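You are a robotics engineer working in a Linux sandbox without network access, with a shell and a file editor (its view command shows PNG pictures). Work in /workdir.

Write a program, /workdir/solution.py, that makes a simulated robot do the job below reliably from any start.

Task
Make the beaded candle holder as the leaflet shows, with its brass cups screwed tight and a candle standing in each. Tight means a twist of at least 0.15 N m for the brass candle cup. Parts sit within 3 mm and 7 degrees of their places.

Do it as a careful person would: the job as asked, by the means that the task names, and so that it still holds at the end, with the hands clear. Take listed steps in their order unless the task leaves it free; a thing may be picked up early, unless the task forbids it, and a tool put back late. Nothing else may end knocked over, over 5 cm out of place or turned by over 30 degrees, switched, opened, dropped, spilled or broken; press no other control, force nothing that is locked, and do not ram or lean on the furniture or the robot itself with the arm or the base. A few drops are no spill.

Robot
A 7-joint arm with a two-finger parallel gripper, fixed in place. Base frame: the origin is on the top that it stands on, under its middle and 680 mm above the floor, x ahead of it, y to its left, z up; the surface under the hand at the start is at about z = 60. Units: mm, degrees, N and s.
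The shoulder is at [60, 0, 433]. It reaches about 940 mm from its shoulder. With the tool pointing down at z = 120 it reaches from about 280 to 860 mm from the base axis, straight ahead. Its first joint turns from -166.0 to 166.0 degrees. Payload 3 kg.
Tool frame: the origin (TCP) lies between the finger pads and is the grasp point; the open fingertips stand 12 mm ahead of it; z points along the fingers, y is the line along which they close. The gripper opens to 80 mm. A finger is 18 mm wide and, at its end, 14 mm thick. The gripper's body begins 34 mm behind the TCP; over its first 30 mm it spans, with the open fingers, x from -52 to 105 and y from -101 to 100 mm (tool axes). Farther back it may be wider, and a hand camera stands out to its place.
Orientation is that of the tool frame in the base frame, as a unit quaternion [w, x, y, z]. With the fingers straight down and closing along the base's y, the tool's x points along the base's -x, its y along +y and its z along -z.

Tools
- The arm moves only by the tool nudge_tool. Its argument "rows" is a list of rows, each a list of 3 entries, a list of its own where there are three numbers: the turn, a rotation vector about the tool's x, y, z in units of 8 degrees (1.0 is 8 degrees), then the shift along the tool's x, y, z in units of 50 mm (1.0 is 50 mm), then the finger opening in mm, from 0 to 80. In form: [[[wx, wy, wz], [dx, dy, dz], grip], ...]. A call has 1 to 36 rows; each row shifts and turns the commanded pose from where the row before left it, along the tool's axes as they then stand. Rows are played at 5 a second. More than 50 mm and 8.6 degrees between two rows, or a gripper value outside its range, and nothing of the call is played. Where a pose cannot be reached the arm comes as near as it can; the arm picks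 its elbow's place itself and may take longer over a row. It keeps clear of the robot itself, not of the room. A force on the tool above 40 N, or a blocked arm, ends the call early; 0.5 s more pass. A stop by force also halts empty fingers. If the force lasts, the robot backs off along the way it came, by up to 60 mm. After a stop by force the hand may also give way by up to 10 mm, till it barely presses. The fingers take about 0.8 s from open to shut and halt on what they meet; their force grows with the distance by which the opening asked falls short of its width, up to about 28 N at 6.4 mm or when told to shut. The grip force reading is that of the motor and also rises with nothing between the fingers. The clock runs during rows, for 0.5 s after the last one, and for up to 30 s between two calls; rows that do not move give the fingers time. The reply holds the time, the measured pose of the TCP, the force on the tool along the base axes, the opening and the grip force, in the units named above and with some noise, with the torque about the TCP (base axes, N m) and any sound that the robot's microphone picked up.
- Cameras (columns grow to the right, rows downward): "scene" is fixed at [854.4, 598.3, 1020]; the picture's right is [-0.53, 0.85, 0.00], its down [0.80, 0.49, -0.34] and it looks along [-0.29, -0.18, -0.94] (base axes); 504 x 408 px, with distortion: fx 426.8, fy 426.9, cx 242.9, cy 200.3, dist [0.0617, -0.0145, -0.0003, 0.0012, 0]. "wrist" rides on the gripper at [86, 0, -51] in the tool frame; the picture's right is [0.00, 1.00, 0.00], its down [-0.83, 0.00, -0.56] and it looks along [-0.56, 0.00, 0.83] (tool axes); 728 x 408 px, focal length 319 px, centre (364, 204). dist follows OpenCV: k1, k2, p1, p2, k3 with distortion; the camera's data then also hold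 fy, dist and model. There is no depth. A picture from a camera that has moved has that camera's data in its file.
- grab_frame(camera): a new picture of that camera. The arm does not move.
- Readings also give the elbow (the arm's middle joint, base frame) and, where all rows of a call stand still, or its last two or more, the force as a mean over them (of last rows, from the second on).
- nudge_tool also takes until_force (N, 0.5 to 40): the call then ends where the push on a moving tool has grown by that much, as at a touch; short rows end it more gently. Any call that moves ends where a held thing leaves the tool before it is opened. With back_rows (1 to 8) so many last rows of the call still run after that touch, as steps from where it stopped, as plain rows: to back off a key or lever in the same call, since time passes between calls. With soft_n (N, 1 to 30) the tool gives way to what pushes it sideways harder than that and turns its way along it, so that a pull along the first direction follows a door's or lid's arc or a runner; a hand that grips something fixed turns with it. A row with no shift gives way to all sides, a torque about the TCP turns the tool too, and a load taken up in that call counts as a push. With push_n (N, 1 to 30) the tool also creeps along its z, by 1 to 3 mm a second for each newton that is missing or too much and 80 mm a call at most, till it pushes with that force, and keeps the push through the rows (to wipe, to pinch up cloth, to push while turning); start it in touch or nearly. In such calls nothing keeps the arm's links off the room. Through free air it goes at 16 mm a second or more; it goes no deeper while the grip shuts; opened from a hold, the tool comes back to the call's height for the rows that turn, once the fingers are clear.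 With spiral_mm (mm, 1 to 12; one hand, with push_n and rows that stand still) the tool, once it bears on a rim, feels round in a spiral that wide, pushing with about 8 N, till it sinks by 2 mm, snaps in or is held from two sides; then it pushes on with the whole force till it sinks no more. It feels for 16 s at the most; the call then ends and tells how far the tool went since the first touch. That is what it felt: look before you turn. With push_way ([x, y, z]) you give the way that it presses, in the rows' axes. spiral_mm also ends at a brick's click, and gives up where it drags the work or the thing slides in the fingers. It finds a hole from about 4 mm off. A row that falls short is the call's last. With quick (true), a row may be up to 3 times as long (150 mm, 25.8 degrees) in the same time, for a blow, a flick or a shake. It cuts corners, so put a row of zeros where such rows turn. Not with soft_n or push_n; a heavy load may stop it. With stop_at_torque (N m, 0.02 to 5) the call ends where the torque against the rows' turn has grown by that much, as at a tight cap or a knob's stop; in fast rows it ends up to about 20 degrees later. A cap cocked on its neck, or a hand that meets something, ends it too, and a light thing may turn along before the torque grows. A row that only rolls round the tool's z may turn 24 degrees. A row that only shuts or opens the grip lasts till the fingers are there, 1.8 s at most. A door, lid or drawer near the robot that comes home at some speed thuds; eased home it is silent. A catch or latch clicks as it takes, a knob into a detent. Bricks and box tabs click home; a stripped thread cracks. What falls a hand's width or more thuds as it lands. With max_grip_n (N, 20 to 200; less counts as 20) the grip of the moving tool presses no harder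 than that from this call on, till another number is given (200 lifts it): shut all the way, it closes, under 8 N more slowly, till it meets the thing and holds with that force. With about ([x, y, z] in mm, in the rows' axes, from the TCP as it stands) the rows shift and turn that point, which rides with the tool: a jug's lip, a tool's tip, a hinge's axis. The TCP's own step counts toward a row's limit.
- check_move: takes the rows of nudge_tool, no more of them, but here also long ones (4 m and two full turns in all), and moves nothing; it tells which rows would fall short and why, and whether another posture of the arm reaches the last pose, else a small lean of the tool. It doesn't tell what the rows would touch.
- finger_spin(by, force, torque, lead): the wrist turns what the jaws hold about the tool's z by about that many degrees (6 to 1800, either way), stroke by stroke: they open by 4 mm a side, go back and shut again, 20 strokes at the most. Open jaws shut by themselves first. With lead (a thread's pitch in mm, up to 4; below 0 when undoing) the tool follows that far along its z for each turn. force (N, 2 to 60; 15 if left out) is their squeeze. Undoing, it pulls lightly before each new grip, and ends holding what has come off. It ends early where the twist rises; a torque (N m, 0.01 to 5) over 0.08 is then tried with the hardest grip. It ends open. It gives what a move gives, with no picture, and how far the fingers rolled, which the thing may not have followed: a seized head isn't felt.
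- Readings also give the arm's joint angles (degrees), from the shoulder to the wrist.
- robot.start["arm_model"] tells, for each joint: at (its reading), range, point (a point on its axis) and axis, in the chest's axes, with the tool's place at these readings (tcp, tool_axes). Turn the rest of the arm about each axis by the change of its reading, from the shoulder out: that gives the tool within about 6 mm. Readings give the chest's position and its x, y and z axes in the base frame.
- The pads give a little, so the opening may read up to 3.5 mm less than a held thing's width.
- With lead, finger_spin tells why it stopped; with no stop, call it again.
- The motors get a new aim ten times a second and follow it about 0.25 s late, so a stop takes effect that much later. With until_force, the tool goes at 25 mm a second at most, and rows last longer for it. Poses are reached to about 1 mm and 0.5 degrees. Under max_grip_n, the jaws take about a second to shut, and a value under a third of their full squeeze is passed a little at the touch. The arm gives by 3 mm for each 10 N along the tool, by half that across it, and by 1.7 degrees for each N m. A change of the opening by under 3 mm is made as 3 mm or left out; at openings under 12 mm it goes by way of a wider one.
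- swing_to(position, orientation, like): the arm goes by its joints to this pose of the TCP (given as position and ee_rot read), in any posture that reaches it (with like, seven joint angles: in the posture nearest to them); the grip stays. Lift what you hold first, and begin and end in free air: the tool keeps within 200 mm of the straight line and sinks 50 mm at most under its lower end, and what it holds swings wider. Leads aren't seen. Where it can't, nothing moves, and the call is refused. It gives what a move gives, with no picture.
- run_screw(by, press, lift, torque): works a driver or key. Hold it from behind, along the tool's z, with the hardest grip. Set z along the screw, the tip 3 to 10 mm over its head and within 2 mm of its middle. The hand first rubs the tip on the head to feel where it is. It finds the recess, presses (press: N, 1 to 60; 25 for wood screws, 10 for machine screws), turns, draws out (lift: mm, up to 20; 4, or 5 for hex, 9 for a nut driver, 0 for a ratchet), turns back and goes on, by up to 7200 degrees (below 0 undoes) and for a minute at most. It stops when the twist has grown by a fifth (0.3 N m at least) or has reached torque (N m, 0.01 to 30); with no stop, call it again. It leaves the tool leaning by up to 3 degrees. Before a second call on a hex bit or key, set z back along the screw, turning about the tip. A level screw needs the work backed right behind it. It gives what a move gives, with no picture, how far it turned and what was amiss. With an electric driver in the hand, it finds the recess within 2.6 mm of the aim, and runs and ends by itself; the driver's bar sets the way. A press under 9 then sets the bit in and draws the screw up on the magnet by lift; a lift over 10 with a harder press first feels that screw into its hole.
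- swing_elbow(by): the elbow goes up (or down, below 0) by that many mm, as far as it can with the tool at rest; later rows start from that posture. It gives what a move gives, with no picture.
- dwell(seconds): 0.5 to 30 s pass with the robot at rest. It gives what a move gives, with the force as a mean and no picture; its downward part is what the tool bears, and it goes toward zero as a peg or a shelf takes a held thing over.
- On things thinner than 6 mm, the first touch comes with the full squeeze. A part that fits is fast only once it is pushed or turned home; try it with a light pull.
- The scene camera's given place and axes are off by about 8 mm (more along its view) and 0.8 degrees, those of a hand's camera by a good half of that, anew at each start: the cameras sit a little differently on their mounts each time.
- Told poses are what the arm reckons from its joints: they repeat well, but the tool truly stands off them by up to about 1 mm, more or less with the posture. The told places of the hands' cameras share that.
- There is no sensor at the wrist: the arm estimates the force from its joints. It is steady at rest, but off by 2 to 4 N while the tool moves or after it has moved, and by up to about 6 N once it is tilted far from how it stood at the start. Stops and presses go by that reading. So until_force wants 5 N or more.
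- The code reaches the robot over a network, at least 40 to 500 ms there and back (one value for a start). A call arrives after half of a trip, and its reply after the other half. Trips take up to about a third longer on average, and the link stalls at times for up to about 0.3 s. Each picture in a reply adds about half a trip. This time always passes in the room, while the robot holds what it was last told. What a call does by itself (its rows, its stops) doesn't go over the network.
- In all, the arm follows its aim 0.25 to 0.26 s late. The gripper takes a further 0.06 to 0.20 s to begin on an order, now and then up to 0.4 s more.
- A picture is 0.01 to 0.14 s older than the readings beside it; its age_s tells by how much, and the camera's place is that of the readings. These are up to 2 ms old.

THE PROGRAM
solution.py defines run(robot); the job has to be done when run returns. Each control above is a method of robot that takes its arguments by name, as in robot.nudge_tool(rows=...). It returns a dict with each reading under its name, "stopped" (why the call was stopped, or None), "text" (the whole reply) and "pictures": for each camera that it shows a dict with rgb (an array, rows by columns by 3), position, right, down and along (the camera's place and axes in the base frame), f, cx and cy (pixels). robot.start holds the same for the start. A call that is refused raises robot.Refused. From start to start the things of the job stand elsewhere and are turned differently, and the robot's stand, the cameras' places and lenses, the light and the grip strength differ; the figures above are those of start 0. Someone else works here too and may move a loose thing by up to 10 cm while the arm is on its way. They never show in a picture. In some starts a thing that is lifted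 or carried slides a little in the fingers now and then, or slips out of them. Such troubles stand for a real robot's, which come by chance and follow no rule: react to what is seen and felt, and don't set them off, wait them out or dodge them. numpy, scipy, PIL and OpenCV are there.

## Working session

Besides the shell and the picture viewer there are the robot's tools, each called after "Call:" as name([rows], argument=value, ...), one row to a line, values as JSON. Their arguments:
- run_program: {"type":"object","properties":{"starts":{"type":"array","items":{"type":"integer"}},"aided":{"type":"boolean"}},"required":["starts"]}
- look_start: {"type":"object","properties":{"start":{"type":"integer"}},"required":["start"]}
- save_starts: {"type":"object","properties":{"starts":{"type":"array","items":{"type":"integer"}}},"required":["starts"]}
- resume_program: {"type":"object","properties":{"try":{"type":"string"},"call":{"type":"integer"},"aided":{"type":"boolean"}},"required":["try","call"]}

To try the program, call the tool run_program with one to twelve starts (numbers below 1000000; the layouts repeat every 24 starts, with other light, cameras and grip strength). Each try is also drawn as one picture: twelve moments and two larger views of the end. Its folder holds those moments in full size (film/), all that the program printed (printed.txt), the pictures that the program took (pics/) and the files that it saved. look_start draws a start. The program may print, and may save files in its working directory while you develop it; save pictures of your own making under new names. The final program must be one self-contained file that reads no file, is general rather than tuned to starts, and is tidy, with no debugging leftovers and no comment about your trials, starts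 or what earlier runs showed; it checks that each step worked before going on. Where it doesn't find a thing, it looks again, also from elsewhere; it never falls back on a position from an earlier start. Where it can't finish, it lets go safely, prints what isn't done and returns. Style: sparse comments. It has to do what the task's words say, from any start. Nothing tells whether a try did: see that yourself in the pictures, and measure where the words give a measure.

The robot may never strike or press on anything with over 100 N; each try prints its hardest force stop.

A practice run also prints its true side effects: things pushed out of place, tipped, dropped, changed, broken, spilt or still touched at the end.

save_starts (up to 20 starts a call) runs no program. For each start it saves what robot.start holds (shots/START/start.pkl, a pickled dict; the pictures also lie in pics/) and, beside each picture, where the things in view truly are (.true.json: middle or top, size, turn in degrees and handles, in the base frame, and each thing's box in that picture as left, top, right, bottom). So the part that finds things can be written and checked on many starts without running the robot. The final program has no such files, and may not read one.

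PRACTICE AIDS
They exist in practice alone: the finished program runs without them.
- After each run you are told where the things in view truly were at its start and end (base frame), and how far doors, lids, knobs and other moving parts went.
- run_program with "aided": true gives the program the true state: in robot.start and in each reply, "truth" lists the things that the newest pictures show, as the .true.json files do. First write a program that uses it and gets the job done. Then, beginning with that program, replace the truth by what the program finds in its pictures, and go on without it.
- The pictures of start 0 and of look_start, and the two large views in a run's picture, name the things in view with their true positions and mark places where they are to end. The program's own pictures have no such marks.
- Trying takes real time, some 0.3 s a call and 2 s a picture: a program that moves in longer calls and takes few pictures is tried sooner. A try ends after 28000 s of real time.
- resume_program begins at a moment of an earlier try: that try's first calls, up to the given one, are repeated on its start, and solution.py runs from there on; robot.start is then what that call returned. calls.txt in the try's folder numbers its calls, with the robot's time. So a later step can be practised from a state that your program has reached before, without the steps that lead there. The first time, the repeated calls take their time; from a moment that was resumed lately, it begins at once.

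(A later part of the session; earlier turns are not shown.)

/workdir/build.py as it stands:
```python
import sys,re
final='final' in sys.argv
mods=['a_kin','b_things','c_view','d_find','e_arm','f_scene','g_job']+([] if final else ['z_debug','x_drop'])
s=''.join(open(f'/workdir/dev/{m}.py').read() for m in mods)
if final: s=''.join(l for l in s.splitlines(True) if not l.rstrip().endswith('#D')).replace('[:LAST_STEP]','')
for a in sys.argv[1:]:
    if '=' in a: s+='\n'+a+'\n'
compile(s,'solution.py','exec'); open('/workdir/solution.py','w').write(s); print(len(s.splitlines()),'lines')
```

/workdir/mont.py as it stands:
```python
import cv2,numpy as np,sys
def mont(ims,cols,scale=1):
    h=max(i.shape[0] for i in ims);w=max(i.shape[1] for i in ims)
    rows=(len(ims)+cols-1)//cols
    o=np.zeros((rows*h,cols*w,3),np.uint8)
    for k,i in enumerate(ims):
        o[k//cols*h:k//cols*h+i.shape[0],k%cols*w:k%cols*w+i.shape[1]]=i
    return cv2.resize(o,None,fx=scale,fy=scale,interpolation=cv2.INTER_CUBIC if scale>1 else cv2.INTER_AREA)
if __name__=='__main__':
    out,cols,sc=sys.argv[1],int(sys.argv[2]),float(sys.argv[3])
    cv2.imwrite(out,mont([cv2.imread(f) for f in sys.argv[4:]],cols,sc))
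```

Call:
run_program(starts=[120,122,125,127,129,131,132,135,137,139,142,143])

```text
start 120: the program ran to its end; ended at 1073 s after 485 calls; force stops 0; side effects: none; picture: runs/038_start120/film.png
truly, at the start (base frame, mm): teal drum bead middle [705.0, 233.0, 80.0], turned 138.0 degrees; pink saucer bead middle [855.0, 291.0, 76.0], turned 138.0 degrees; wooden ball bead middle [753.0, 286.0, 83.0], turned 138.0 degrees; yellow faceted bead middle [710.0, 131.0, 79.0], turned 138.0 degrees; green saucer bead middle [395.0, 441.0, 76.0], turned 150.0 degrees; wooden ball bead middle [758.0, 184.0, 83.0], turned 138.0 degrees; teal drum bead middle [807.0, 237.0, 80.0], turned 138.0 degrees; pink saucer bead middle [802.0, 339.0, 76.0], turned 138.0 degrees; beeswax candle middle [442.0, 664.0, 111.0], turned 150.0 degrees; beeswax candle middle [406.0, 602.0, 111.0], turned 150.0 degrees; beeswax candle middle [369.0, 540.0, 111.0], turned 150.0 degrees; brass candle cup middle [504.0, 628.0, 85.0], turned 60.0 degrees; brass candle cup middle [468.0, 566.0, 85.0], turned 60.0 degrees; brass candle cup middle [432.0, 504.0, 85.0], turned 60.0 degrees; candle holder leaflet middle [398.0, 163.0, 193.0], turned 135.0 degrees; terrazzo candle base middle [583.0, 364.0, 124.0], turned 135.0 degrees
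truly, at the end (base frame, mm): pink saucer bead middle [528.0, 419.0, 115.0], turned -3.0 degrees; wooden ball bead middle [585.0, 364.0, 98.0], turned -12.0 degrees; green saucer bead middle [585.0, 364.0, 143.0], turned 151.0 degrees; wooden ball bead middle [584.0, 364.0, 166.0], turned -22.0 degrees; teal drum bead middle [639.0, 309.0, 96.0], turned -38.0 degrees; pink saucer bead middle [639.0, 309.0, 115.0], turned -47.0 degrees; beeswax candle middle [640.0, 309.0, 179.0], turned -130.0 degrees; beeswax candle middle [529.0, 419.0, 179.0], turned -39.0 degrees; beeswax candle middle [584.0, 364.0, 237.0], turned 35.0 degrees; brass candle cup middle [639.0, 309.0, 140.0], turned -150.0 degrees; brass candle cup middle [529.0, 419.0, 140.0], turned -83.0 degrees; brass candle cup middle [584.0, 364.0, 198.0], turned 79.0 degrees; terrazzo candle base middle [584.0, 364.0, 124.0], turned 135.0 degrees; candle holder leaflet middle [398.0, 163.0, 193.0], turned 135.0 degrees; purple drum bead middle [656.0, 179.0, 80.0], turned 138.0 degrees; orange faceted bead middle [333.0, 478.0, 79.0], turned 150.0 degrees
candle on rod 3: the candle slipped out
Done: all beads are on, the cups are tight and the candles stand in them.

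start 122: the program ran to its end; ended at 1035 s after 627 calls; force stops 0; side effects: none; picture: runs/038_start122/film.png
truly, at the start (base frame, mm): teal drum bead middle [735.0, 217.0, 80.0], turned 129.0 degrees; pink saucer bead middle [892.0, 253.0, 76.0], turned 129.0 degrees; wooden ball bead middle [791.0, 263.0, 83.0], turned 129.0 degrees; yellow faceted bead middle [726.0, 116.0, 79.0], turned 129.0 degrees; green saucer bead middle [397.0, 456.0, 76.0], turned 143.0 degrees; wooden ball bead middle [781.0, 162.0, 83.0], turned 129.0 degrees; teal drum bead middle [837.0, 207.0, 80.0], turned 129.0 degrees; pink saucer bead middle [847.0, 309.0, 76.0], turned 129.0 degrees; beeswax candle middle [469.0, 672.0, 111.0], turned 143.0 degrees; beeswax candle middle [426.0, 615.0, 111.0], turned 143.0 degrees; beeswax candle middle [383.0, 557.0, 111.0], turned 143.0 degrees; brass candle cup middle [527.0, 629.0, 85.0], turned 53.0 degrees; brass candle cup middle [484.0, 571.0, 85.0], turned 53.0 degrees; brass candle cup middle [440.0, 514.0, 85.0], turned 53.0 degrees; candle holder leaflet middle [334.0, 241.0, 193.0], turned 135.0 degrees; terrazzo candle base middle [583.0, 364.0, 124.0], turned 135.0 degrees
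truly, at the end (base frame, mm): teal drum bead middle [694.0, 425.0, 72.0], turned -36.0 degrees; pink saucer bead middle [861.0, 256.0, 76.0], turned 128.0 degrees; wooden ball bead middle [760.0, 268.0, 83.0], turned 128.0 degrees; yellow faceted bead middle [691.0, 122.0, 79.0], turned 128.0 degrees; green saucer bead middle [397.0, 456.0, 76.0], turned 143.0 degrees; wooden ball bead middle [747.0, 167.0, 83.0], turned 129.0 degrees; teal drum bead middle [638.0, 309.0, 96.0], turned -47.0 degrees; pink saucer bead middle [817.0, 312.0, 76.0], turned 128.0 degrees; beeswax candle middle [469.0, 672.0, 111.0], turned 143.0 degrees; beeswax candle middle [426.0, 615.0, 111.0], turned 143.0 degrees; beeswax candle middle [383.0, 557.0, 111.0], turned 143.0 degrees; brass candle cup middle [527.0, 629.0, 85.0], turned 53.0 degrees; brass candle cup middle [484.0, 571.0, 85.0], turned 53.0 degrees; brass candle cup middle [440.0, 514.0, 85.0], turned 53.0 degrees; terrazzo candle base middle [583.0, 364.0, 124.0], turned 135.0 degrees; bead board middle [753.0, 217.0, 67.0], turned 128.0 degrees
teal bead on rod 3: the teal bead had to be put down
teal bead on rod 3: the teal bead is not in its place
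teal bead on rod 3: the teal bead is not in its place
teal bead on rod 3: the teal bead is not in its place
teal bead on rod 3: the teal bead is not in its place
teal bead on rod 3: the teal bead is not in its place
teal bead on rod 3: the teal bead is not in its place
teal bead on rod 3: the teal bead is not in its place
teal bead on rod 3: the teal bead is not in its place
teal bead on rod 3: the teal bead is not in its place
Stopped: the teal bead is not in its place. Not done: teal bead on rod 3, wooden bead on rod 2, pink bead on rod 1, pink bead on rod 3, yellow bead on rod 2, green bead on rod 2, wooden bead on rod 2, brass cup on rod 1, brass cup on rod 3, brass cup on rod 2, candle on rod 1, candle on rod 3, candle on rod 2

start 125: the program ran to its end; ended at 989 s after 433 calls; force stops 0; side effects: none; picture: runs/038_start125/film.png
truly, at the start (base frame, mm): teal drum bead middle [696.0, 199.0, 80.0], turned 145.0 degrees; pink saucer bead middle [838.0, 277.0, 76.0], turned 145.0 degrees; wooden ball bead middle [737.0, 258.0, 83.0], turned 145.0 degrees; yellow faceted bead middle [715.0, 99.0, 79.0], turned 145.0 degrees; green saucer bead middle [410.0, 430.0, 76.0], turned 135.0 degrees; wooden ball bead middle [756.0, 158.0, 83.0], turned 145.0 degrees; teal drum bead middle [797.0, 218.0, 80.0], turned 145.0 degrees; pink saucer bead middle [778.0, 318.0, 76.0], turned 145.0 degrees; beeswax candle middle [511.0, 634.0, 111.0], turned 135.0 degrees; beeswax candle middle [460.0, 583.0, 111.0], turned 135.0 degrees; beeswax candle middle [409.0, 532.0, 111.0], turned 135.0 degrees; brass candle cup middle [562.0, 584.0, 85.0], turned 45.0 degrees; brass candle cup middle [511.0, 533.0, 85.0], turned 45.0 degrees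; brass candle cup middle [461.0, 481.0, 85.0], turned 45.0 degrees; candle holder leaflet middle [389.0, 170.0, 193.0], turned 135.0 degrees; orange faceted bead middle [359.0, 481.0, 79.0], turned 135.0 degrees
truly, at the end (base frame, mm): pink saucer bead middle [637.0, 308.0, 115.0], turned -40.0 degrees; wooden ball bead middle [582.0, 362.0, 98.0], turned -25.0 degrees; green saucer bead middle [583.0, 362.0, 143.0], turned 130.0 degrees; wooden ball bead middle [583.0, 362.0, 166.0], turned 155.0 degrees; teal drum bead middle [638.0, 307.0, 95.0], turned 46.0 degrees; pink saucer bead middle [527.0, 417.0, 115.0], turned 135.0 degrees; beeswax candle middle [637.0, 307.0, 179.0], turned 41.0 degrees; beeswax candle middle [527.0, 417.0, 179.0], turned 60.0 degrees; beeswax candle middle [583.0, 362.0, 237.0], turned 166.0 degrees; brass candle cup middle [638.0, 307.0, 140.0], turned -28.0 degrees; brass candle cup middle [527.0, 417.0, 140.0], turned -82.0 degrees; brass candle cup middle [582.0, 362.0, 198.0], turned -94.0 degrees; terrazzo candle base middle [582.0, 362.0, 124.0], turned 135.0 degrees; candle holder leaflet middle [389.0, 170.0, 193.0], turned 135.0 degrees; candle board middle [460.0, 532.0, 72.0], turned 135.0 degrees; orange faceted bead middle [358.0, 481.0, 79.0], turned 135.0 degrees
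Done: all beads are on, the cups are tight and the candles stand in them.

start 127: the program ran to its end; ended at 981 s after 439 calls; force stops 0; side effects: none; picture: runs/038_start127/film.png
truly, at the start (base frame, mm): teal drum bead middle [707.0, 250.0, 80.0], turned 134.0 degrees; pink saucer bead middle [860.0, 298.0, 76.0], turned 134.0 degrees; wooden ball bead middle [758.0, 300.0, 83.0], turned 134.0 degrees; yellow faceted bead middle [705.0, 148.0, 79.0], turned 134.0 degrees; green saucer bead middle [368.0, 442.0, 76.0], turned 140.0 degrees; wooden ball bead middle [757.0, 198.0, 83.0], turned 134.0 degrees; teal drum bead middle [808.0, 248.0, 80.0], turned 134.0 degrees; pink saucer bead middle [810.0, 350.0, 76.0], turned 134.0 degrees; beeswax candle middle [452.0, 654.0, 111.0], turned 140.0 degrees; beeswax candle middle [406.0, 599.0, 111.0], turned 140.0 degrees; beeswax candle middle [359.0, 544.0, 111.0], turned 140.0 degrees; brass candle cup middle [507.0, 607.0, 85.0], turned 50.0 degrees; brass candle cup middle [461.0, 552.0, 85.0], turned 50.0 degrees; brass candle cup middle [414.0, 497.0, 85.0], turned 50.0 degrees; candle holder leaflet middle [398.0, 180.0, 193.0], turned 136.0 degrees
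truly, at the end (base frame, mm): teal drum bead middle [529.0, 419.0, 95.0], turned 124.0 degrees; pink saucer bead middle [529.0, 419.0, 115.0], turned -8.0 degrees; wooden ball bead middle [584.0, 364.0, 98.0], turned -42.0 degrees; yellow faceted bead middle [585.0, 364.0, 124.0], turned -23.0 degrees; green saucer bead middle [585.0, 364.0, 143.0], turned 170.0 degrees; wooden ball bead middle [584.0, 364.0, 166.0], turned -36.0 degrees; teal drum bead middle [638.0, 308.0, 96.0], turned -57.0 degrees; pink saucer bead middle [639.0, 308.0, 115.0], turned -51.0 degrees; beeswax candle middle [639.0, 309.0, 179.0], turned 5.0 degrees; beeswax candle middle [529.0, 419.0, 179.0], turned 96.0 degrees; beeswax candle middle [584.0, 364.0, 237.0], turned -171.0 degrees; brass candle cup middle [639.0, 308.0, 140.0], turned 33.0 degrees; brass candle cup middle [529.0, 419.0, 140.0], turned -89.0 degrees; brass candle cup middle [584.0, 364.0, 198.0], turned 54.0 degrees; terrazzo candle base middle [584.0, 364.0, 124.0], turned 135.0 degrees; candle holder leaflet middle [398.0, 180.0, 193.0], turned 136.0 degrees
Done: all beads are on, the cups are tight and the candles stand in them.

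start 129: the program ran to its end; ended at 970 s after 477 calls; force stops 0; side effects: none; picture: runs/038_start129/film.png
truly, at the start (base frame, mm): teal drum bead middle [363.0, 270.0, 20.0], turned -9.0 degrees; pink saucer bead middle [270.0, 138.0, 16.0], turned -9.0 degrees; wooden ball bead middle [352.0, 199.0, 23.0], turned -9.0 degrees; yellow faceted bead middle [302.0, 352.0, 19.0], turned -9.0 degrees; green saucer bead middle [762.0, 292.0, 16.0], turned -4.0 degrees; wooden ball bead middle [292.0, 280.0, 23.0], turned -9.0 degrees; teal drum bead middle [281.0, 209.0, 20.0], turned -9.0 degrees; pink saucer bead middle [341.0, 127.0, 16.0], turned -9.0 degrees; beeswax candle middle [817.0, 71.0, 51.0], turned -4.0 degrees; beeswax candle middle [822.0, 143.0, 51.0], turned -4.0 degrees; beeswax candle middle [828.0, 215.0, 51.0], turned -4.0 degrees; brass candle cup middle [745.0, 77.0, 25.0], turned -94.0 degrees; brass candle cup middle [750.0, 149.0, 25.0], turned -94.0 degrees; brass candle cup middle [756.0, 220.0, 25.0], turned -94.0 degrees
truly, at the end (base frame, mm): pink saucer bead middle [621.0, 229.0, 55.0], turned -23.0 degrees; wooden ball bead middle [544.0, 228.0, 106.0], turned 173.0 degrees; green saucer bead middle [545.0, 229.0, 83.0], turned 36.0 degrees; wooden ball bead middle [544.0, 229.0, 38.0], turned 151.0 degrees; teal drum bead middle [621.0, 229.0, 35.0], turned -33.0 degrees; pink saucer bead middle [465.0, 228.0, 55.0], turned 174.0 degrees; beeswax candle middle [544.0, 229.0, 177.0], turned -14.0 degrees; beeswax candle middle [622.0, 229.0, 119.0], turned 96.0 degrees; beeswax candle middle [466.0, 229.0, 119.0], turned -4.0 degrees; brass candle cup middle [544.0, 229.0, 138.0],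 turned -157.0 degrees; brass candle cup middle [622.0, 229.0, 80.0], turned 93.0 degrees; brass candle cup middle [466.0, 228.0, 80.0], turned 130.0 degrees; terrazzo candle base middle [544.0, 229.0, 64.0], turned 0.0 degrees; candle holder leaflet middle [545.0, 505.0, 133.0], turned 0.0 degrees; purple drum bead middle [373.0, 341.0, 20.0], turned -9.0 degrees; bead board middle [322.0, 239.0, 7.0], turned -9.0 degrees
candle on rod 3: the candle slipped out
Done: all beads are on, the cups are tight and the candles stand in them.

start 131: the program ran to its end; ended at 903 s after 438 calls; force stops 0; side effects: none; picture: runs/038_start131/film.png
truly, at the start (base frame, mm): teal drum bead middle [702.0, 170.0, 80.0], turned 141.0 degrees; pink saucer bead middle [849.0, 237.0, 76.0], turned 141.0 degrees; wooden ball bead middle [748.0, 226.0, 83.0], turned 141.0 degrees; yellow faceted bead middle [713.0, 69.0, 79.0], turned 141.0 degrees; green saucer bead middle [389.0, 473.0, 76.0], turned 124.0 degrees; wooden ball bead middle [758.0, 125.0, 83.0], turned 141.0 degrees; teal drum bead middle [804.0, 181.0, 80.0], turned 141.0 degrees; pink saucer bead middle [793.0, 282.0, 76.0], turned 141.0 degrees; beeswax candle middle [528.0, 653.0, 111.0], turned 124.0 degrees; beeswax candle middle [468.0, 613.0, 111.0], turned 124.0 degrees; beeswax candle middle [409.0, 573.0, 111.0], turned 124.0 degrees; brass candle cup middle [568.0, 594.0, 85.0], turned 34.0 degrees; brass candle cup middle [509.0, 553.0, 85.0], turned 34.0 degrees; brass candle cup middle [449.0, 513.0, 85.0], turned 34.0 degrees; candle holder leaflet middle [332.0, 279.0, 193.0], turned 133.0 degrees; orange faceted bead middle [349.0, 533.0, 79.0], turned 124.0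 degrees
truly, at the end (base frame, mm): pink saucer bead middle [638.0, 309.0, 115.0], turned -44.0 degrees; wooden ball bead middle [583.0, 364.0, 98.0], turned 121.0 degrees; green saucer bead middle [583.0, 364.0, 143.0], turned 156.0 degrees; wooden ball bead middle [583.0, 364.0, 166.0], turned -19.0 degrees; teal drum bead middle [638.0, 308.0, 95.0], turned 145.0 degrees; pink saucer bead middle [529.0, 419.0, 115.0], turned -24.0 degrees; beeswax candle middle [638.0, 308.0, 179.0], turned 94.0 degrees; beeswax candle middle [528.0, 419.0, 179.0], turned -156.0 degrees; beeswax candle middle [583.0, 364.0, 237.0], turned 49.0 degrees; brass candle cup middle [638.0, 308.0, 140.0], turned 44.0 degrees; brass candle cup middle [528.0, 419.0, 140.0], turned -84.0 degrees; brass candle cup middle [583.0, 364.0, 198.0], turned 59.0 degrees; terrazzo candle base middle [583.0, 364.0, 124.0], turned 135.0 degrees; candle holder leaflet middle [332.0, 279.0, 193.0], turned 133.0 degrees; candle board middle [459.0, 563.0, 72.0], turned 124.0 degrees; orange faceted bead middle [349.0, 533.0, 79.0], turned 124.0 degrees
Done: all beads are on, the cups are tight and the candles stand in them.

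start 132: the program ran to its end; ended at 1011 s after 444 calls; force stops 0; side effects: none; picture: runs/038_start132/film.png
truly, at the start (base frame, mm): teal drum bead middle [650.0, -346.0, 80.0], turned 94.0 degrees; pink saucer bead middle [799.0, -408.0, 76.0], turned 94.0 degrees; wooden ball bead middle [722.0, -341.0, 83.0], turned 94.0 degrees; yellow faceted bead middle [584.0, -423.0, 79.0], turned 94.0 degrees; green saucer bead middle [570.0, 9.0, 76.0], turned 97.0 degrees; wooden ball bead middle [656.0, -418.0, 83.0], turned 94.0 degrees; teal drum bead middle [727.0, -413.0, 80.0], turned 94.0 degrees; pink saucer bead middle [794.0, -336.0, 76.0], turned 94.0 degrees; beeswax candle middle [776.0, 107.0, 111.0], turned 97.0 degrees; beeswax candle middle [704.0, 98.0, 111.0], turned 97.0 degrees; beeswax candle middle [633.0, 89.0, 111.0], turned 97.0 degrees; brass candle cup middle [785.0, 35.0, 85.0], turned 7.0 degrees; brass candle cup middle [713.0, 26.0, 85.0], turned 7.0 degrees; brass candle cup middle [642.0, 18.0, 85.0], turned 7.0 degrees; orange faceted bead middle [561.0, 80.0, 79.0], turned 97.0 degrees; candle board middle [673.0, 58.0, 72.0], turned 97.0 degrees
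truly, at the end (base frame, mm): pink saucer bead middle [669.0, -77.0, 115.0], turned -26.0 degrees; wooden ball bead middle [668.0, -155.0, 98.0], turned -58.0 degrees; green saucer bead middle [669.0, -154.0, 143.0], turned -18.0 degrees; wooden ball bead middle [668.0, -154.0, 166.0], turned -72.0 degrees; pink saucer bead middle [668.0, -232.0, 115.0], turned -86.0 degrees; beeswax candle middle [669.0, -232.0, 179.0], turned 42.0 degrees; beeswax candle middle [669.0, -76.0, 179.0], turned -53.0 degrees; beeswax candle middle [668.0, -154.0, 237.0], turned 52.0 degrees; brass candle cup middle [668.0, -232.0, 140.0], turned 90.0 degrees; brass candle cup middle [669.0, -76.0, 140.0], turned -131.0 degrees; brass candle cup middle [669.0, -154.0, 198.0], turned 23.0 degrees; terrazzo candle base middle [669.0, -154.0, 124.0], turned 90.0 degrees; candle holder leaflet middle [410.0, -158.0, 193.0], turned 89.0 degrees; candle board middle [673.0, 58.0, 72.0], turned 97.0 degrees; orange faceted bead middle [561.0, 80.0, 79.0], turned 97.0 degrees; purple drum bead middle [579.0, -351.0, 80.0], turned 94.0 degrees
Done: all beads are on, the cups are tight and the candles stand in them.

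start 135: the program ran to its end; ended at 1006 s after 448 calls; force stops 0; side effects: none; picture: runs/038_start135/film.png
truly, at the start (base frame, mm): teal drum bead middle [348.0, 265.0, 20.0], turned -5.0 degrees; pink saucer bead middle [265.0, 127.0, 16.0], turned -5.0 degrees; wooden ball bead middle [342.0, 193.0, 23.0], turned -5.0 degrees; yellow faceted bead middle [282.0, 343.0, 19.0], turned -5.0 degrees; green saucer bead middle [723.0, 323.0, 16.0], turned 6.0 degrees; wooden ball bead middle [276.0, 271.0, 23.0], turned -5.0 degrees; teal drum bead middle [271.0, 199.0, 20.0], turned -5.0 degrees; pink saucer bead middle [337.0, 122.0, 16.0], turned -5.0 degrees; beeswax candle middle [815.0, 116.0, 51.0], turned 6.0 degrees; beeswax candle middle [808.0, 187.0, 51.0], turned 6.0 degrees; beeswax candle middle [801.0, 259.0, 51.0], turned 6.0 degrees; brass candle cup middle [744.0, 108.0, 25.0], turned -84.0 degrees; brass candle cup middle [737.0, 180.0, 25.0], turned -84.0 degrees; brass candle cup middle [730.0, 252.0, 25.0], turned -84.0 degrees; purple drum bead middle [354.0, 337.0, 20.0], turned -5.0 degrees; black stop bar middle [128.0, 314.0, 9.0], turned 90.0 degrees
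truly, at the end (base frame, mm): pink saucer bead middle [622.0, 230.0, 55.0], turned -19.0 degrees; wooden ball bead middle [544.0, 229.0, 106.0], turned 175.0 degrees; green saucer bead middle [543.0, 229.0, 83.0], turned 116.0 degrees; wooden ball bead middle [544.0, 229.0, 38.0], turned 156.0 degrees; teal drum bead middle [622.0, 229.0, 36.0], turned -14.0 degrees; pink saucer bead middle [466.0, 230.0, 55.0], turned -169.0 degrees; beeswax candle middle [544.0, 230.0, 177.0], turned -10.0 degrees; beeswax candle middle [622.0, 230.0, 119.0], turned -119.0 degrees; beeswax candle middle [466.0, 229.0, 119.0], turned 66.0 degrees; brass candle cup middle [544.0, 229.0, 138.0], turned 129.0 degrees; brass candle cup middle [622.0, 230.0, 80.0], turned 112.0 degrees; brass candle cup middle [466.0, 229.0, 80.0], turned 79.0 degrees; terrazzo candle base middle [544.0, 229.0, 64.0], turned 0.0 degrees; candle holder leaflet middle [625.0, 485.0, 133.0], turned -2.0 degrees; purple drum bead middle [354.0, 337.0, 20.0], turned -5.0 degrees; bead board middle [309.0, 232.0, 7.0], turned -5.0 degrees
Done: all beads are on, the cups are tight and the candles stand in them.

start 137: the program ran to its end; ended at 1030 s after 442 calls; force stops 0; side effects: none; picture: runs/038_start137/film.png
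truly, at the start (base frame, mm): teal drum bead middle [428.0, 108.0, 20.0], turned -2.0 degrees; pink saucer bead middle [350.0, -34.0, 16.0], turned -2.0 degrees; wooden ball bead middle [425.0, 36.0, 23.0], turned -2.0 degrees; yellow faceted bead middle [358.0, 182.0, 19.0], turned -2.0 degrees; green saucer bead middle [769.0, 203.0, 16.0], turned 11.0 degrees; wooden ball bead middle [356.0, 110.0, 23.0], turned -2.0 degrees; teal drum bead middle [353.0, 38.0, 20.0], turned -2.0 degrees; pink saucer bead middle [422.0, -36.0, 16.0], turned -2.0 degrees; beeswax candle middle [882.0, 5.0, 51.0], turned 11.0 degrees; beeswax candle middle [868.0, 76.0, 51.0], turned 11.0 degrees; beeswax candle middle [854.0, 146.0, 51.0], turned 11.0 degrees; brass candle cup middle [812.0, -9.0, 25.0], turned -79.0 degrees; brass candle cup middle [798.0, 62.0, 25.0], turned -79.0 degrees; brass candle cup middle [783.0, 132.0, 25.0], turned -79.0 degrees; bead board middle [390.0, 73.0, 7.0], turned -2.0 degrees; purple drum bead middle [430.0, 180.0, 20.0], turned -2.0 degrees
truly, at the end (base frame, mm): pink saucer bead middle [672.0, 178.0, 55.0], turned 22.0 degrees; wooden ball bead middle [594.0, 179.0, 38.0], turned -172.0 degrees; green saucer bead middle [594.0, 179.0, 83.0], turned -40.0 degrees; wooden ball bead middle [594.0, 179.0, 106.0], turned 172.0 degrees; teal drum bead middle [672.0, 178.0, 35.0], turned -4.0 degrees; pink saucer bead middle [517.0, 179.0, 55.0], turned 164.0 degrees; beeswax candle middle [517.0, 179.0, 119.0], turned -93.0 degrees; beeswax candle middle [673.0, 179.0, 119.0], turned 167.0 degrees; beeswax candle middle [594.0, 179.0, 177.0], turned 16.0 degrees; brass candle cup middle [517.0, 179.0, 80.0], turned 146.0 degrees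; brass candle cup middle [673.0, 178.0, 80.0], turned 95.0 degrees; brass candle cup middle [595.0, 179.0, 138.0], turned -87.0 degrees; terrazzo candle base middle [595.0, 179.0, 64.0], turned 0.0 degrees; purple drum bead middle [430.0, 180.0, 20.0], turned -2.0 degrees; candle holder leaflet middle [600.0, 446.0, 133.0], turned 1.0 degrees; bead board middle [390.0, 73.0, 7.0], turned -2.0 degrees
Done: all beads are on, the cups are tight and the candles stand in them.

start 139: the program ran to its end; ended at 1058 s after 447 calls; force stops 0; side effects: none; picture: runs/038_start139/film.png
truly, at the start (base frame, mm): teal drum bead middle [706.0, 209.0, 80.0], turned 120.0 degrees; pink saucer bead middle [867.0, 220.0, 76.0], turned 120.0 degrees; wooden ball bead middle [768.0, 246.0, 83.0], turned 120.0 degrees; yellow faceted bead middle [680.0, 111.0, 79.0], turned 120.0 degrees; green saucer bead middle [345.0, 436.0, 76.0], turned 122.0 degrees; wooden ball bead middle [742.0, 147.0, 83.0], turned 120.0 degrees; teal drum bead middle [804.0, 184.0, 80.0], turned 120.0 degrees; pink saucer bead middle [830.0, 282.0, 76.0], turned 120.0 degrees; beeswax candle middle [491.0, 611.0, 111.0], turned 122.0 degrees; beeswax candle middle [430.0, 573.0, 111.0], turned 122.0 degrees; beeswax candle middle [369.0, 535.0, 111.0], turned 122.0 degrees; brass candle cup middle [529.0, 549.0, 85.0], turned 32.0 degrees; brass candle cup middle [468.0, 512.0, 85.0], turned 32.0 degrees; brass candle cup middle [406.0, 474.0, 85.0], turned 32.0 degrees; candle holder leaflet middle [389.0, 170.0, 193.0], turned 135.0 degrees; purple drum bead middle [644.0, 173.0, 80.0], turned 120.0 degrees
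truly, at the end (base frame, mm): pink saucer bead middle [527.0, 417.0, 115.0], turned -4.0 degrees; wooden ball bead middle [582.0, 363.0, 98.0], turned -48.0 degrees; green saucer bead middle [581.0, 363.0, 143.0], turned 118.0 degrees; wooden ball bead middle [581.0, 362.0, 166.0], turned 140.0 degrees; teal drum bead middle [638.0, 308.0, 95.0], turned -75.0 degrees; pink saucer bead middle [637.0, 309.0, 115.0], turned -44.0 degrees; beeswax candle middle [637.0, 308.0, 179.0], turned -139.0 degrees; beeswax candle middle [526.0, 418.0, 179.0], turned -54.0 degrees; beeswax candle middle [582.0, 363.0, 237.0], turned -102.0 degrees; brass candle cup middle [637.0, 308.0, 140.0], turned 176.0 degrees; brass candle cup middle [582.0, 363.0, 198.0], turned 125.0 degrees; brass candle cup middle [526.0, 418.0, 140.0], turned -49.0 degrees; terrazzo candle base middle [582.0, 363.0, 124.0], turned 135.0 degrees; candle holder leaflet middle [389.0, 170.0, 193.0], turned 135.0 degrees; candle board middle [418.0, 524.0, 72.0], turned 122.0 degrees; purple drum bead middle [644.0, 173.0, 80.0], turned 120.0 degrees
Done: all beads are on, the cups are tight and the candles stand in them.

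start 142: the program ran to its end; ended at 912 s after 457 calls; force stops 0; side effects: none; picture: runs/038_start142/film.png
truly, at the start (base frame, mm): teal drum bead middle [735.0, 232.0, 80.0], turned 120.0 degrees; pink saucer bead middle [896.0, 242.0, 76.0], turned 120.0 degrees; wooden ball bead middle [797.0, 268.0, 83.0], turned 120.0 degrees; yellow faceted bead middle [709.0, 134.0, 79.0], turned 120.0 degrees; green saucer bead middle [389.0, 461.0, 76.0], turned 146.0 degrees; wooden ball bead middle [771.0, 170.0, 83.0], turned 120.0 degrees; teal drum bead middle [833.0, 206.0, 80.0], turned 120.0 degrees; pink saucer bead middle [859.0, 304.0, 76.0], turned 120.0 degrees; beeswax candle middle [452.0, 679.0, 111.0], turned 146.0 degrees; beeswax candle middle [411.0, 620.0, 111.0], turned 146.0 degrees; beeswax candle middle [371.0, 561.0, 111.0], turned 146.0 degrees; brass candle cup middle [512.0, 639.0, 85.0], turned 56.0 degrees; brass candle cup middle [471.0, 579.0, 85.0], turned 56.0 degrees; brass candle cup middle [430.0, 520.0, 85.0], turned 56.0 degrees; orange faceted bead middle [330.0, 501.0, 79.0], turned 146.0 degrees; candle holder leaflet middle [396.0, 172.0, 193.0], turned 136.0 degrees
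truly, at the end (base frame, mm): teal drum bead middle [526.0, 415.0, 95.0], turned 84.0 degrees; pink saucer bead middle [527.0, 414.0, 115.0], turned -4.0 degrees; wooden ball bead middle [583.0, 361.0, 98.0], turned -44.0 degrees; yellow faceted bead middle [583.0, 361.0, 124.0], turned 139.0 degrees; green saucer bead middle [584.0, 361.0, 143.0], turned 157.0 degrees; wooden ball bead middle [583.0, 361.0, 166.0], turned 136.0 degrees; teal drum bead middle [638.0, 306.0, 95.0], turned 118.0 degrees; pink saucer bead middle [638.0, 306.0, 115.0], turned -75.0 degrees; beeswax candle middle [639.0, 306.0, 179.0], turned 136.0 degrees; beeswax candle middle [527.0, 415.0, 179.0], turned -4.0 degrees; beeswax candle middle [583.0, 360.0, 237.0], turned -59.0 degrees; brass candle cup middle [639.0, 306.0, 140.0], turned -58.0 degrees; brass candle cup middle [527.0, 415.0, 140.0], turned -88.0 degrees; brass candle cup middle [583.0, 361.0, 198.0], turned -85.0 degrees; terrazzo candle base middle [583.0, 361.0, 124.0], turned 136.0 degrees; candle holder leaflet middle [396.0, 172.0, 193.0], turned 136.0 degrees
Done: all beads are on, the cups are tight and the candles stand in them.

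start 143: the program ran to its end; ended at 963 s after 439 calls; force stops 0; side effects: none; picture: runs/038_start143/film.png
truly, at the start (base frame, mm): teal drum bead middle [293.0, 403.0, 20.0], turned 0.0 degrees; pink saucer bead middle [220.0, 260.0, 16.0], turned 0.0 degrees; wooden ball bead middle [292.0, 331.0, 23.0], turned 0.0 degrees; yellow faceted bead middle [221.0, 476.0, 19.0], turned 0.0 degrees; green saucer bead middle [672.0, 317.0, 16.0], turned -1.0 degrees; wooden ball bead middle [221.0, 404.0, 23.0], turned 0.0 degrees; teal drum bead middle [220.0, 332.0, 20.0], turned 0.0 degrees; pink saucer bead middle [292.0, 259.0, 16.0], turned 0.0 degrees; beeswax candle middle [739.0, 99.0, 51.0], turned -1.0 degrees; beeswax candle middle [741.0, 171.0, 51.0], turned -1.0 degrees; beeswax candle middle [742.0, 243.0, 51.0], turned -1.0 degrees; brass candle cup middle [667.0, 101.0, 25.0], turned -91.0 degrees; brass candle cup middle [669.0, 173.0, 25.0], turned -91.0 degrees; brass candle cup middle [670.0, 245.0, 25.0], turned -91.0 degrees; purple drum bead middle [293.0, 475.0, 20.0], turned 0.0 degrees; bead board middle [256.0, 367.0, 7.0], turned 0.0 degrees
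truly, at the end (base frame, mm): teal drum bead middle [417.0, 280.0, 35.0], turned 100.0 degrees; pink saucer bead middle [572.0, 280.0, 55.0], turned -41.0 degrees; wooden ball bead middle [494.0, 281.0, 106.0], turned 138.0 degrees; green saucer bead middle [494.0, 281.0, 83.0], turned 180.0 degrees; wooden ball bead middle [494.0, 281.0, 38.0], turned 160.0 degrees; teal drum bead middle [573.0, 280.0, 35.0], turned -77.0 degrees; pink saucer bead middle [416.0, 280.0, 55.0], turned -67.0 degrees; beeswax candle middle [495.0, 280.0, 177.0], turned 18.0 degrees; beeswax candle middle [573.0, 281.0, 119.0], turned -112.0 degrees; beeswax candle middle [417.0, 280.0, 119.0], turned -96.0 degrees; brass candle cup middle [495.0, 280.0, 138.0], turned -65.0 degrees; brass candle cup middle [573.0, 280.0, 80.0], turned 105.0 degrees; brass candle cup middle [417.0, 280.0, 80.0], turned 75.0 degrees; terrazzo candle base middle [495.0, 280.0, 64.0], turned 0.0 degrees; candle holder leaflet middle [577.0, 543.0, 133.0], turned -1.0 degrees; bead board middle [256.0, 367.0, 7.0], turned 0.0 degrees
Done: all beads are on, the cups are tight and the candles stand in them.
```

View /workdir/runs/038_start122/film.png

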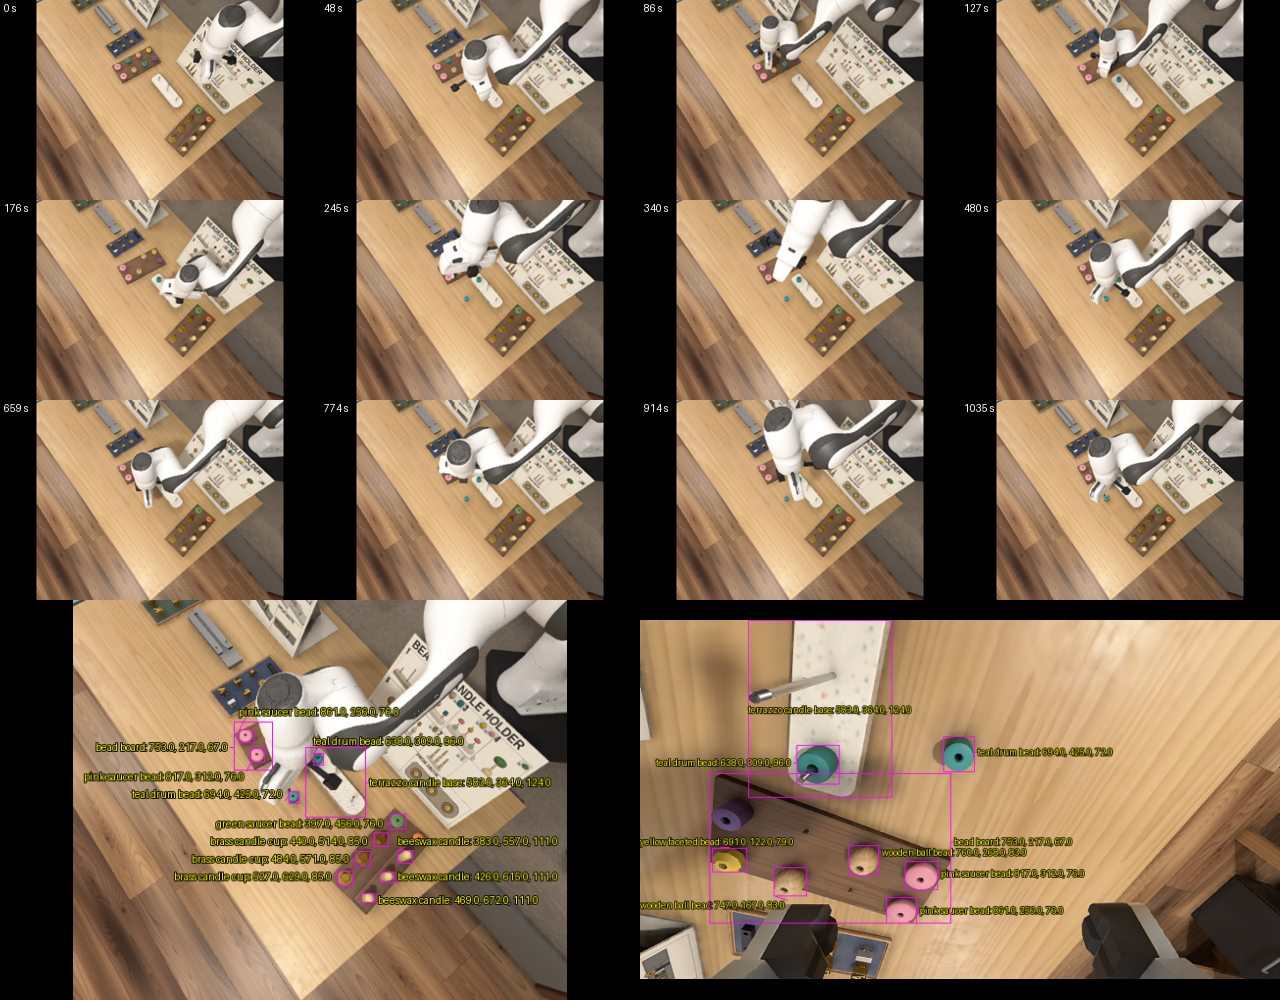

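```bash
cd /workdir; ls runs/038_start122/pics | grep png | sed -n '12,36p' | tr '\n' ' '; python3 build.py LAST_STEP=2
```

```text
050_wrist.png 055_wrist.png 061_wrist.png 070_wrist.png 080_wrist.png 087_wrist.png 094_wrist.png 101_wrist.png 108_wrist.png 117_wrist.png 126_wrist.png 134_wrist.png 142_wrist.png 149_wrist.png 155_wrist.png 164_wrist.png 184_wrist.png 190_wrist.png 196_wrist.png 204_wrist.png 209_wrist.png 215_wrist.png 223_wrist.png 229_wrist.png 234_wrist.png 1649 lines
```

Call:
run_program(starts=[122], aided=true)

```text
start 122: the program ran to its end; ended at 238 s after 155 calls; force stops 0; side effects: none; picture: runs/039_start122/film.png
truly, at the start (base frame, mm): teal drum bead middle [735.0, 217.0, 80.0], turned 129.0 degrees; pink saucer bead middle [892.0, 253.0, 76.0], turned 129.0 degrees; wooden ball bead middle [791.0, 263.0, 83.0], turned 129.0 degrees; yellow faceted bead middle [726.0, 116.0, 79.0], turned 129.0 degrees; green saucer bead middle [397.0, 456.0, 76.0], turned 143.0 degrees; wooden ball bead middle [781.0, 162.0, 83.0], turned 129.0 degrees; teal drum bead middle [837.0, 207.0, 80.0], turned 129.0 degrees; pink saucer bead middle [847.0, 309.0, 76.0], turned 129.0 degrees; beeswax candle middle [469.0, 672.0, 111.0], turned 143.0 degrees; beeswax candle middle [426.0, 615.0, 111.0], turned 143.0 degrees; beeswax candle middle [383.0, 557.0, 111.0], turned 143.0 degrees; brass candle cup middle [527.0, 629.0, 85.0], turned 53.0 degrees; brass candle cup middle [484.0, 571.0, 85.0], turned 53.0 degrees; brass candle cup middle [440.0, 514.0, 85.0], turned 53.0 degrees; candle holder leaflet middle [334.0, 241.0, 193.0], turned 135.0 degrees; terrazzo candle base middle [583.0, 364.0, 124.0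], turned 135.0 degrees
truly, at the end (base frame, mm): teal drum bead middle [529.0, 420.0, 96.0], turned 138.0 degrees; pink saucer bead middle [861.0, 253.0, 76.0], turned 127.0 degrees; wooden ball bead middle [760.0, 267.0, 83.0], turned 127.0 degrees; yellow faceted bead middle [689.0, 123.0, 79.0], turned 127.0 degrees; green saucer bead middle [397.0, 456.0, 76.0], turned 143.0 degrees; wooden ball bead middle [746.0, 167.0, 83.0], turned 127.0 degrees; teal drum bead middle [638.0, 309.0, 96.0], turned -171.0 degrees; pink saucer bead middle [818.0, 311.0, 76.0], turned 127.0 degrees; beeswax candle middle [469.0, 672.0, 111.0], turned 143.0 degrees; beeswax candle middle [426.0, 615.0, 111.0], turned 143.0 degrees; beeswax candle middle [383.0, 557.0, 111.0], turned 143.0 degrees; brass candle cup middle [527.0, 629.0, 85.0], turned 53.0 degrees; brass candle cup middle [484.0, 571.0, 85.0], turned 53.0 degrees; brass candle cup middle [440.0, 514.0, 85.0], turned 53.0 degrees; terrazzo candle base middle [583.0, 364.0, 124.0], turned 135.0 degrees; candle holder leaflet middle [334.0, 241.0, 193.0], turned 135.0 degrees
teal bead on rod 1: the teal bead slipped out
Done: all beads are on, the cups are tight and the candles stand in them.
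```

```bash
cd /workdir; P=runs/038_start122/pics; python3 mont.py v/a.png 3 0.55 $P/080_wrist.png $P/087_wrist.png $P/094_wrist.png $P/101_wrist.png $P/108_wrist.png $P/117_wrist.png $P/149_wrist.png $P/164_wrist.png $P/184_wrist.png $P/204_wrist.png $P/209_wrist.png $P/215_wrist.png; cat $P/101_wrist.json | tr -d ' \n' | cut -c1-500; echo; awk '$1>=70 && $1<=218{printf "%s:%s ", $1, substr($4,1,2)}' runs/038_start122/calls.txt; echo; grep -E "survey|pre|aim|put|seen" runs/039_start122/log.txt | cut -c1-170
```

```text
{"position":[790.0,209.3,174.2],"right":[-0.1762,-0.9843,-0.0023],"down":[-0.8138,0.1443,0.5629],"along":[-0.5538,0.1011,-0.8265],"f":319.0,"cx":364.0,"cy":204.0,"age_s":0.031}

70:dw 71:gr 72:nu 73:sw 74:nu 75:nu 76:dw 77:gr 78:nu 79:nu 80:nu 81:nu 82:dw 83:gr 84:nu 85:sw 86:sw 87:nu 88:dw 89:gr 90:nu 91:nu 92:nu 93:nu 94:nu 95:nu 96:dw 97:gr 98:nu 99:nu 100:nu 101:nu 102:nu 103:nu 104:dw 105:gr 106:nu 107:nu 108:nu 109:nu 110:nu 111:dw 112:gr 113:nu 114:nu 115:nu 116:nu 117:nu 118:dw 119:gr 120:nu 121:nu 122:nu 123:nu 124:dw 125:gr 126:nu 127:nu 128:nu 129:nu 130:dw 131:gr 132:nu 133:nu 134:nu 135:nu 136:nu 137:nu 138:dw 139:gr 140:nu 141:nu 142:nu 143:nu 144:sw 145:sw 146:nu 147:nu 148:nu 149:nu 150:nu 151:nu 152:sw 153:sw 154:sw 155:sw 156:dw 157:gr 158:sw 159:sw 160:sw 161:dw 162:gr 163:sw 164:sw 165:sw 166:dw 167:gr 168:sw 169:sw 170:sw 171:sw 172:sw 173:dw 174:gr 175:sw 176:sw 177:sw 178:dw 179:gr 180:sw 181:sw 182:sw 183:dw 184:gr 185:sw 186:sw 187:sw 188:sw 189:sw 190:dw 191:gr 192:sw 193:sw 194:sw 195:dw 196:gr 197:sw 198:sw 199:sw 200:dw 201:gr 202:nu 203:nu 204:sw 205:sw 206:sw 207:sw 208:sw 209:dw 210:gr 211:sw 212:sw 213:sw 214:dw 215:gr 216:sw 217:sw 218:sw 
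  71 p11  survey 11 table 59.5 [ 0.3  0.3 11.1 -0.4  0.3  0.1] shows 0.65
  83 p12   pre [0.7 0.8 0. ] shows 1.00 true [ 0.7 -1.5  0.5] tilt 0 drift [0.1 0.  0.1]
 153 p19   pre [ 0.3 -0.2  0. ] shows 1.00 true [ 0.3 -1.   0.4] tilt 0 drift [0. 0. 0.]
 168 p21   aim base [0.6 0.  0.2] part [ 0.2  0.2 -0. ] [-0.   0.2  0. ] shows [10. 10.] w 29.8 drift [-0.2 -0.1  0. ] true [ 0.6 -0.6  0.4] tilt 1
 176 p21   put (0, 0) sunk 44.5 of 44.0 [-0.3  0.6] [-0.8  0.3]  F [0.4, -0.3, 1.9]
 179 p22   seen 0.95 [-0.3  0.  -0.4] true [ 0.2 -1.2  0.9] tilt 0 base yaw 134.9
 192 p23   pre [-0.5 -0.5  0. ] shows 0.99 true [ 0.4 -0.1  0.5] tilt 0 drift [-0.1  0.  -0.1]
 207 p25   aim base [-0.6 -1.3  0.3] part [0.  0.2 0.1] [-0. -0.  0.] shows [ 9.8 10. ] w 29.4 drift [ 0.1 -0.1  0.2] true [ 1.7 -0.4  0.3] tilt 0
 216 p25   put (0, 0) sunk 44.4 of 44.0 [0.  0.8] [0.3 1. ]  F [0.4, -0.2, 1.3]
 220 p26   seen 1.00 [ 0.2  0.7 -0.3] true [ 1.3 -0.3  0.8] tilt 0 base yaw 134.8
```

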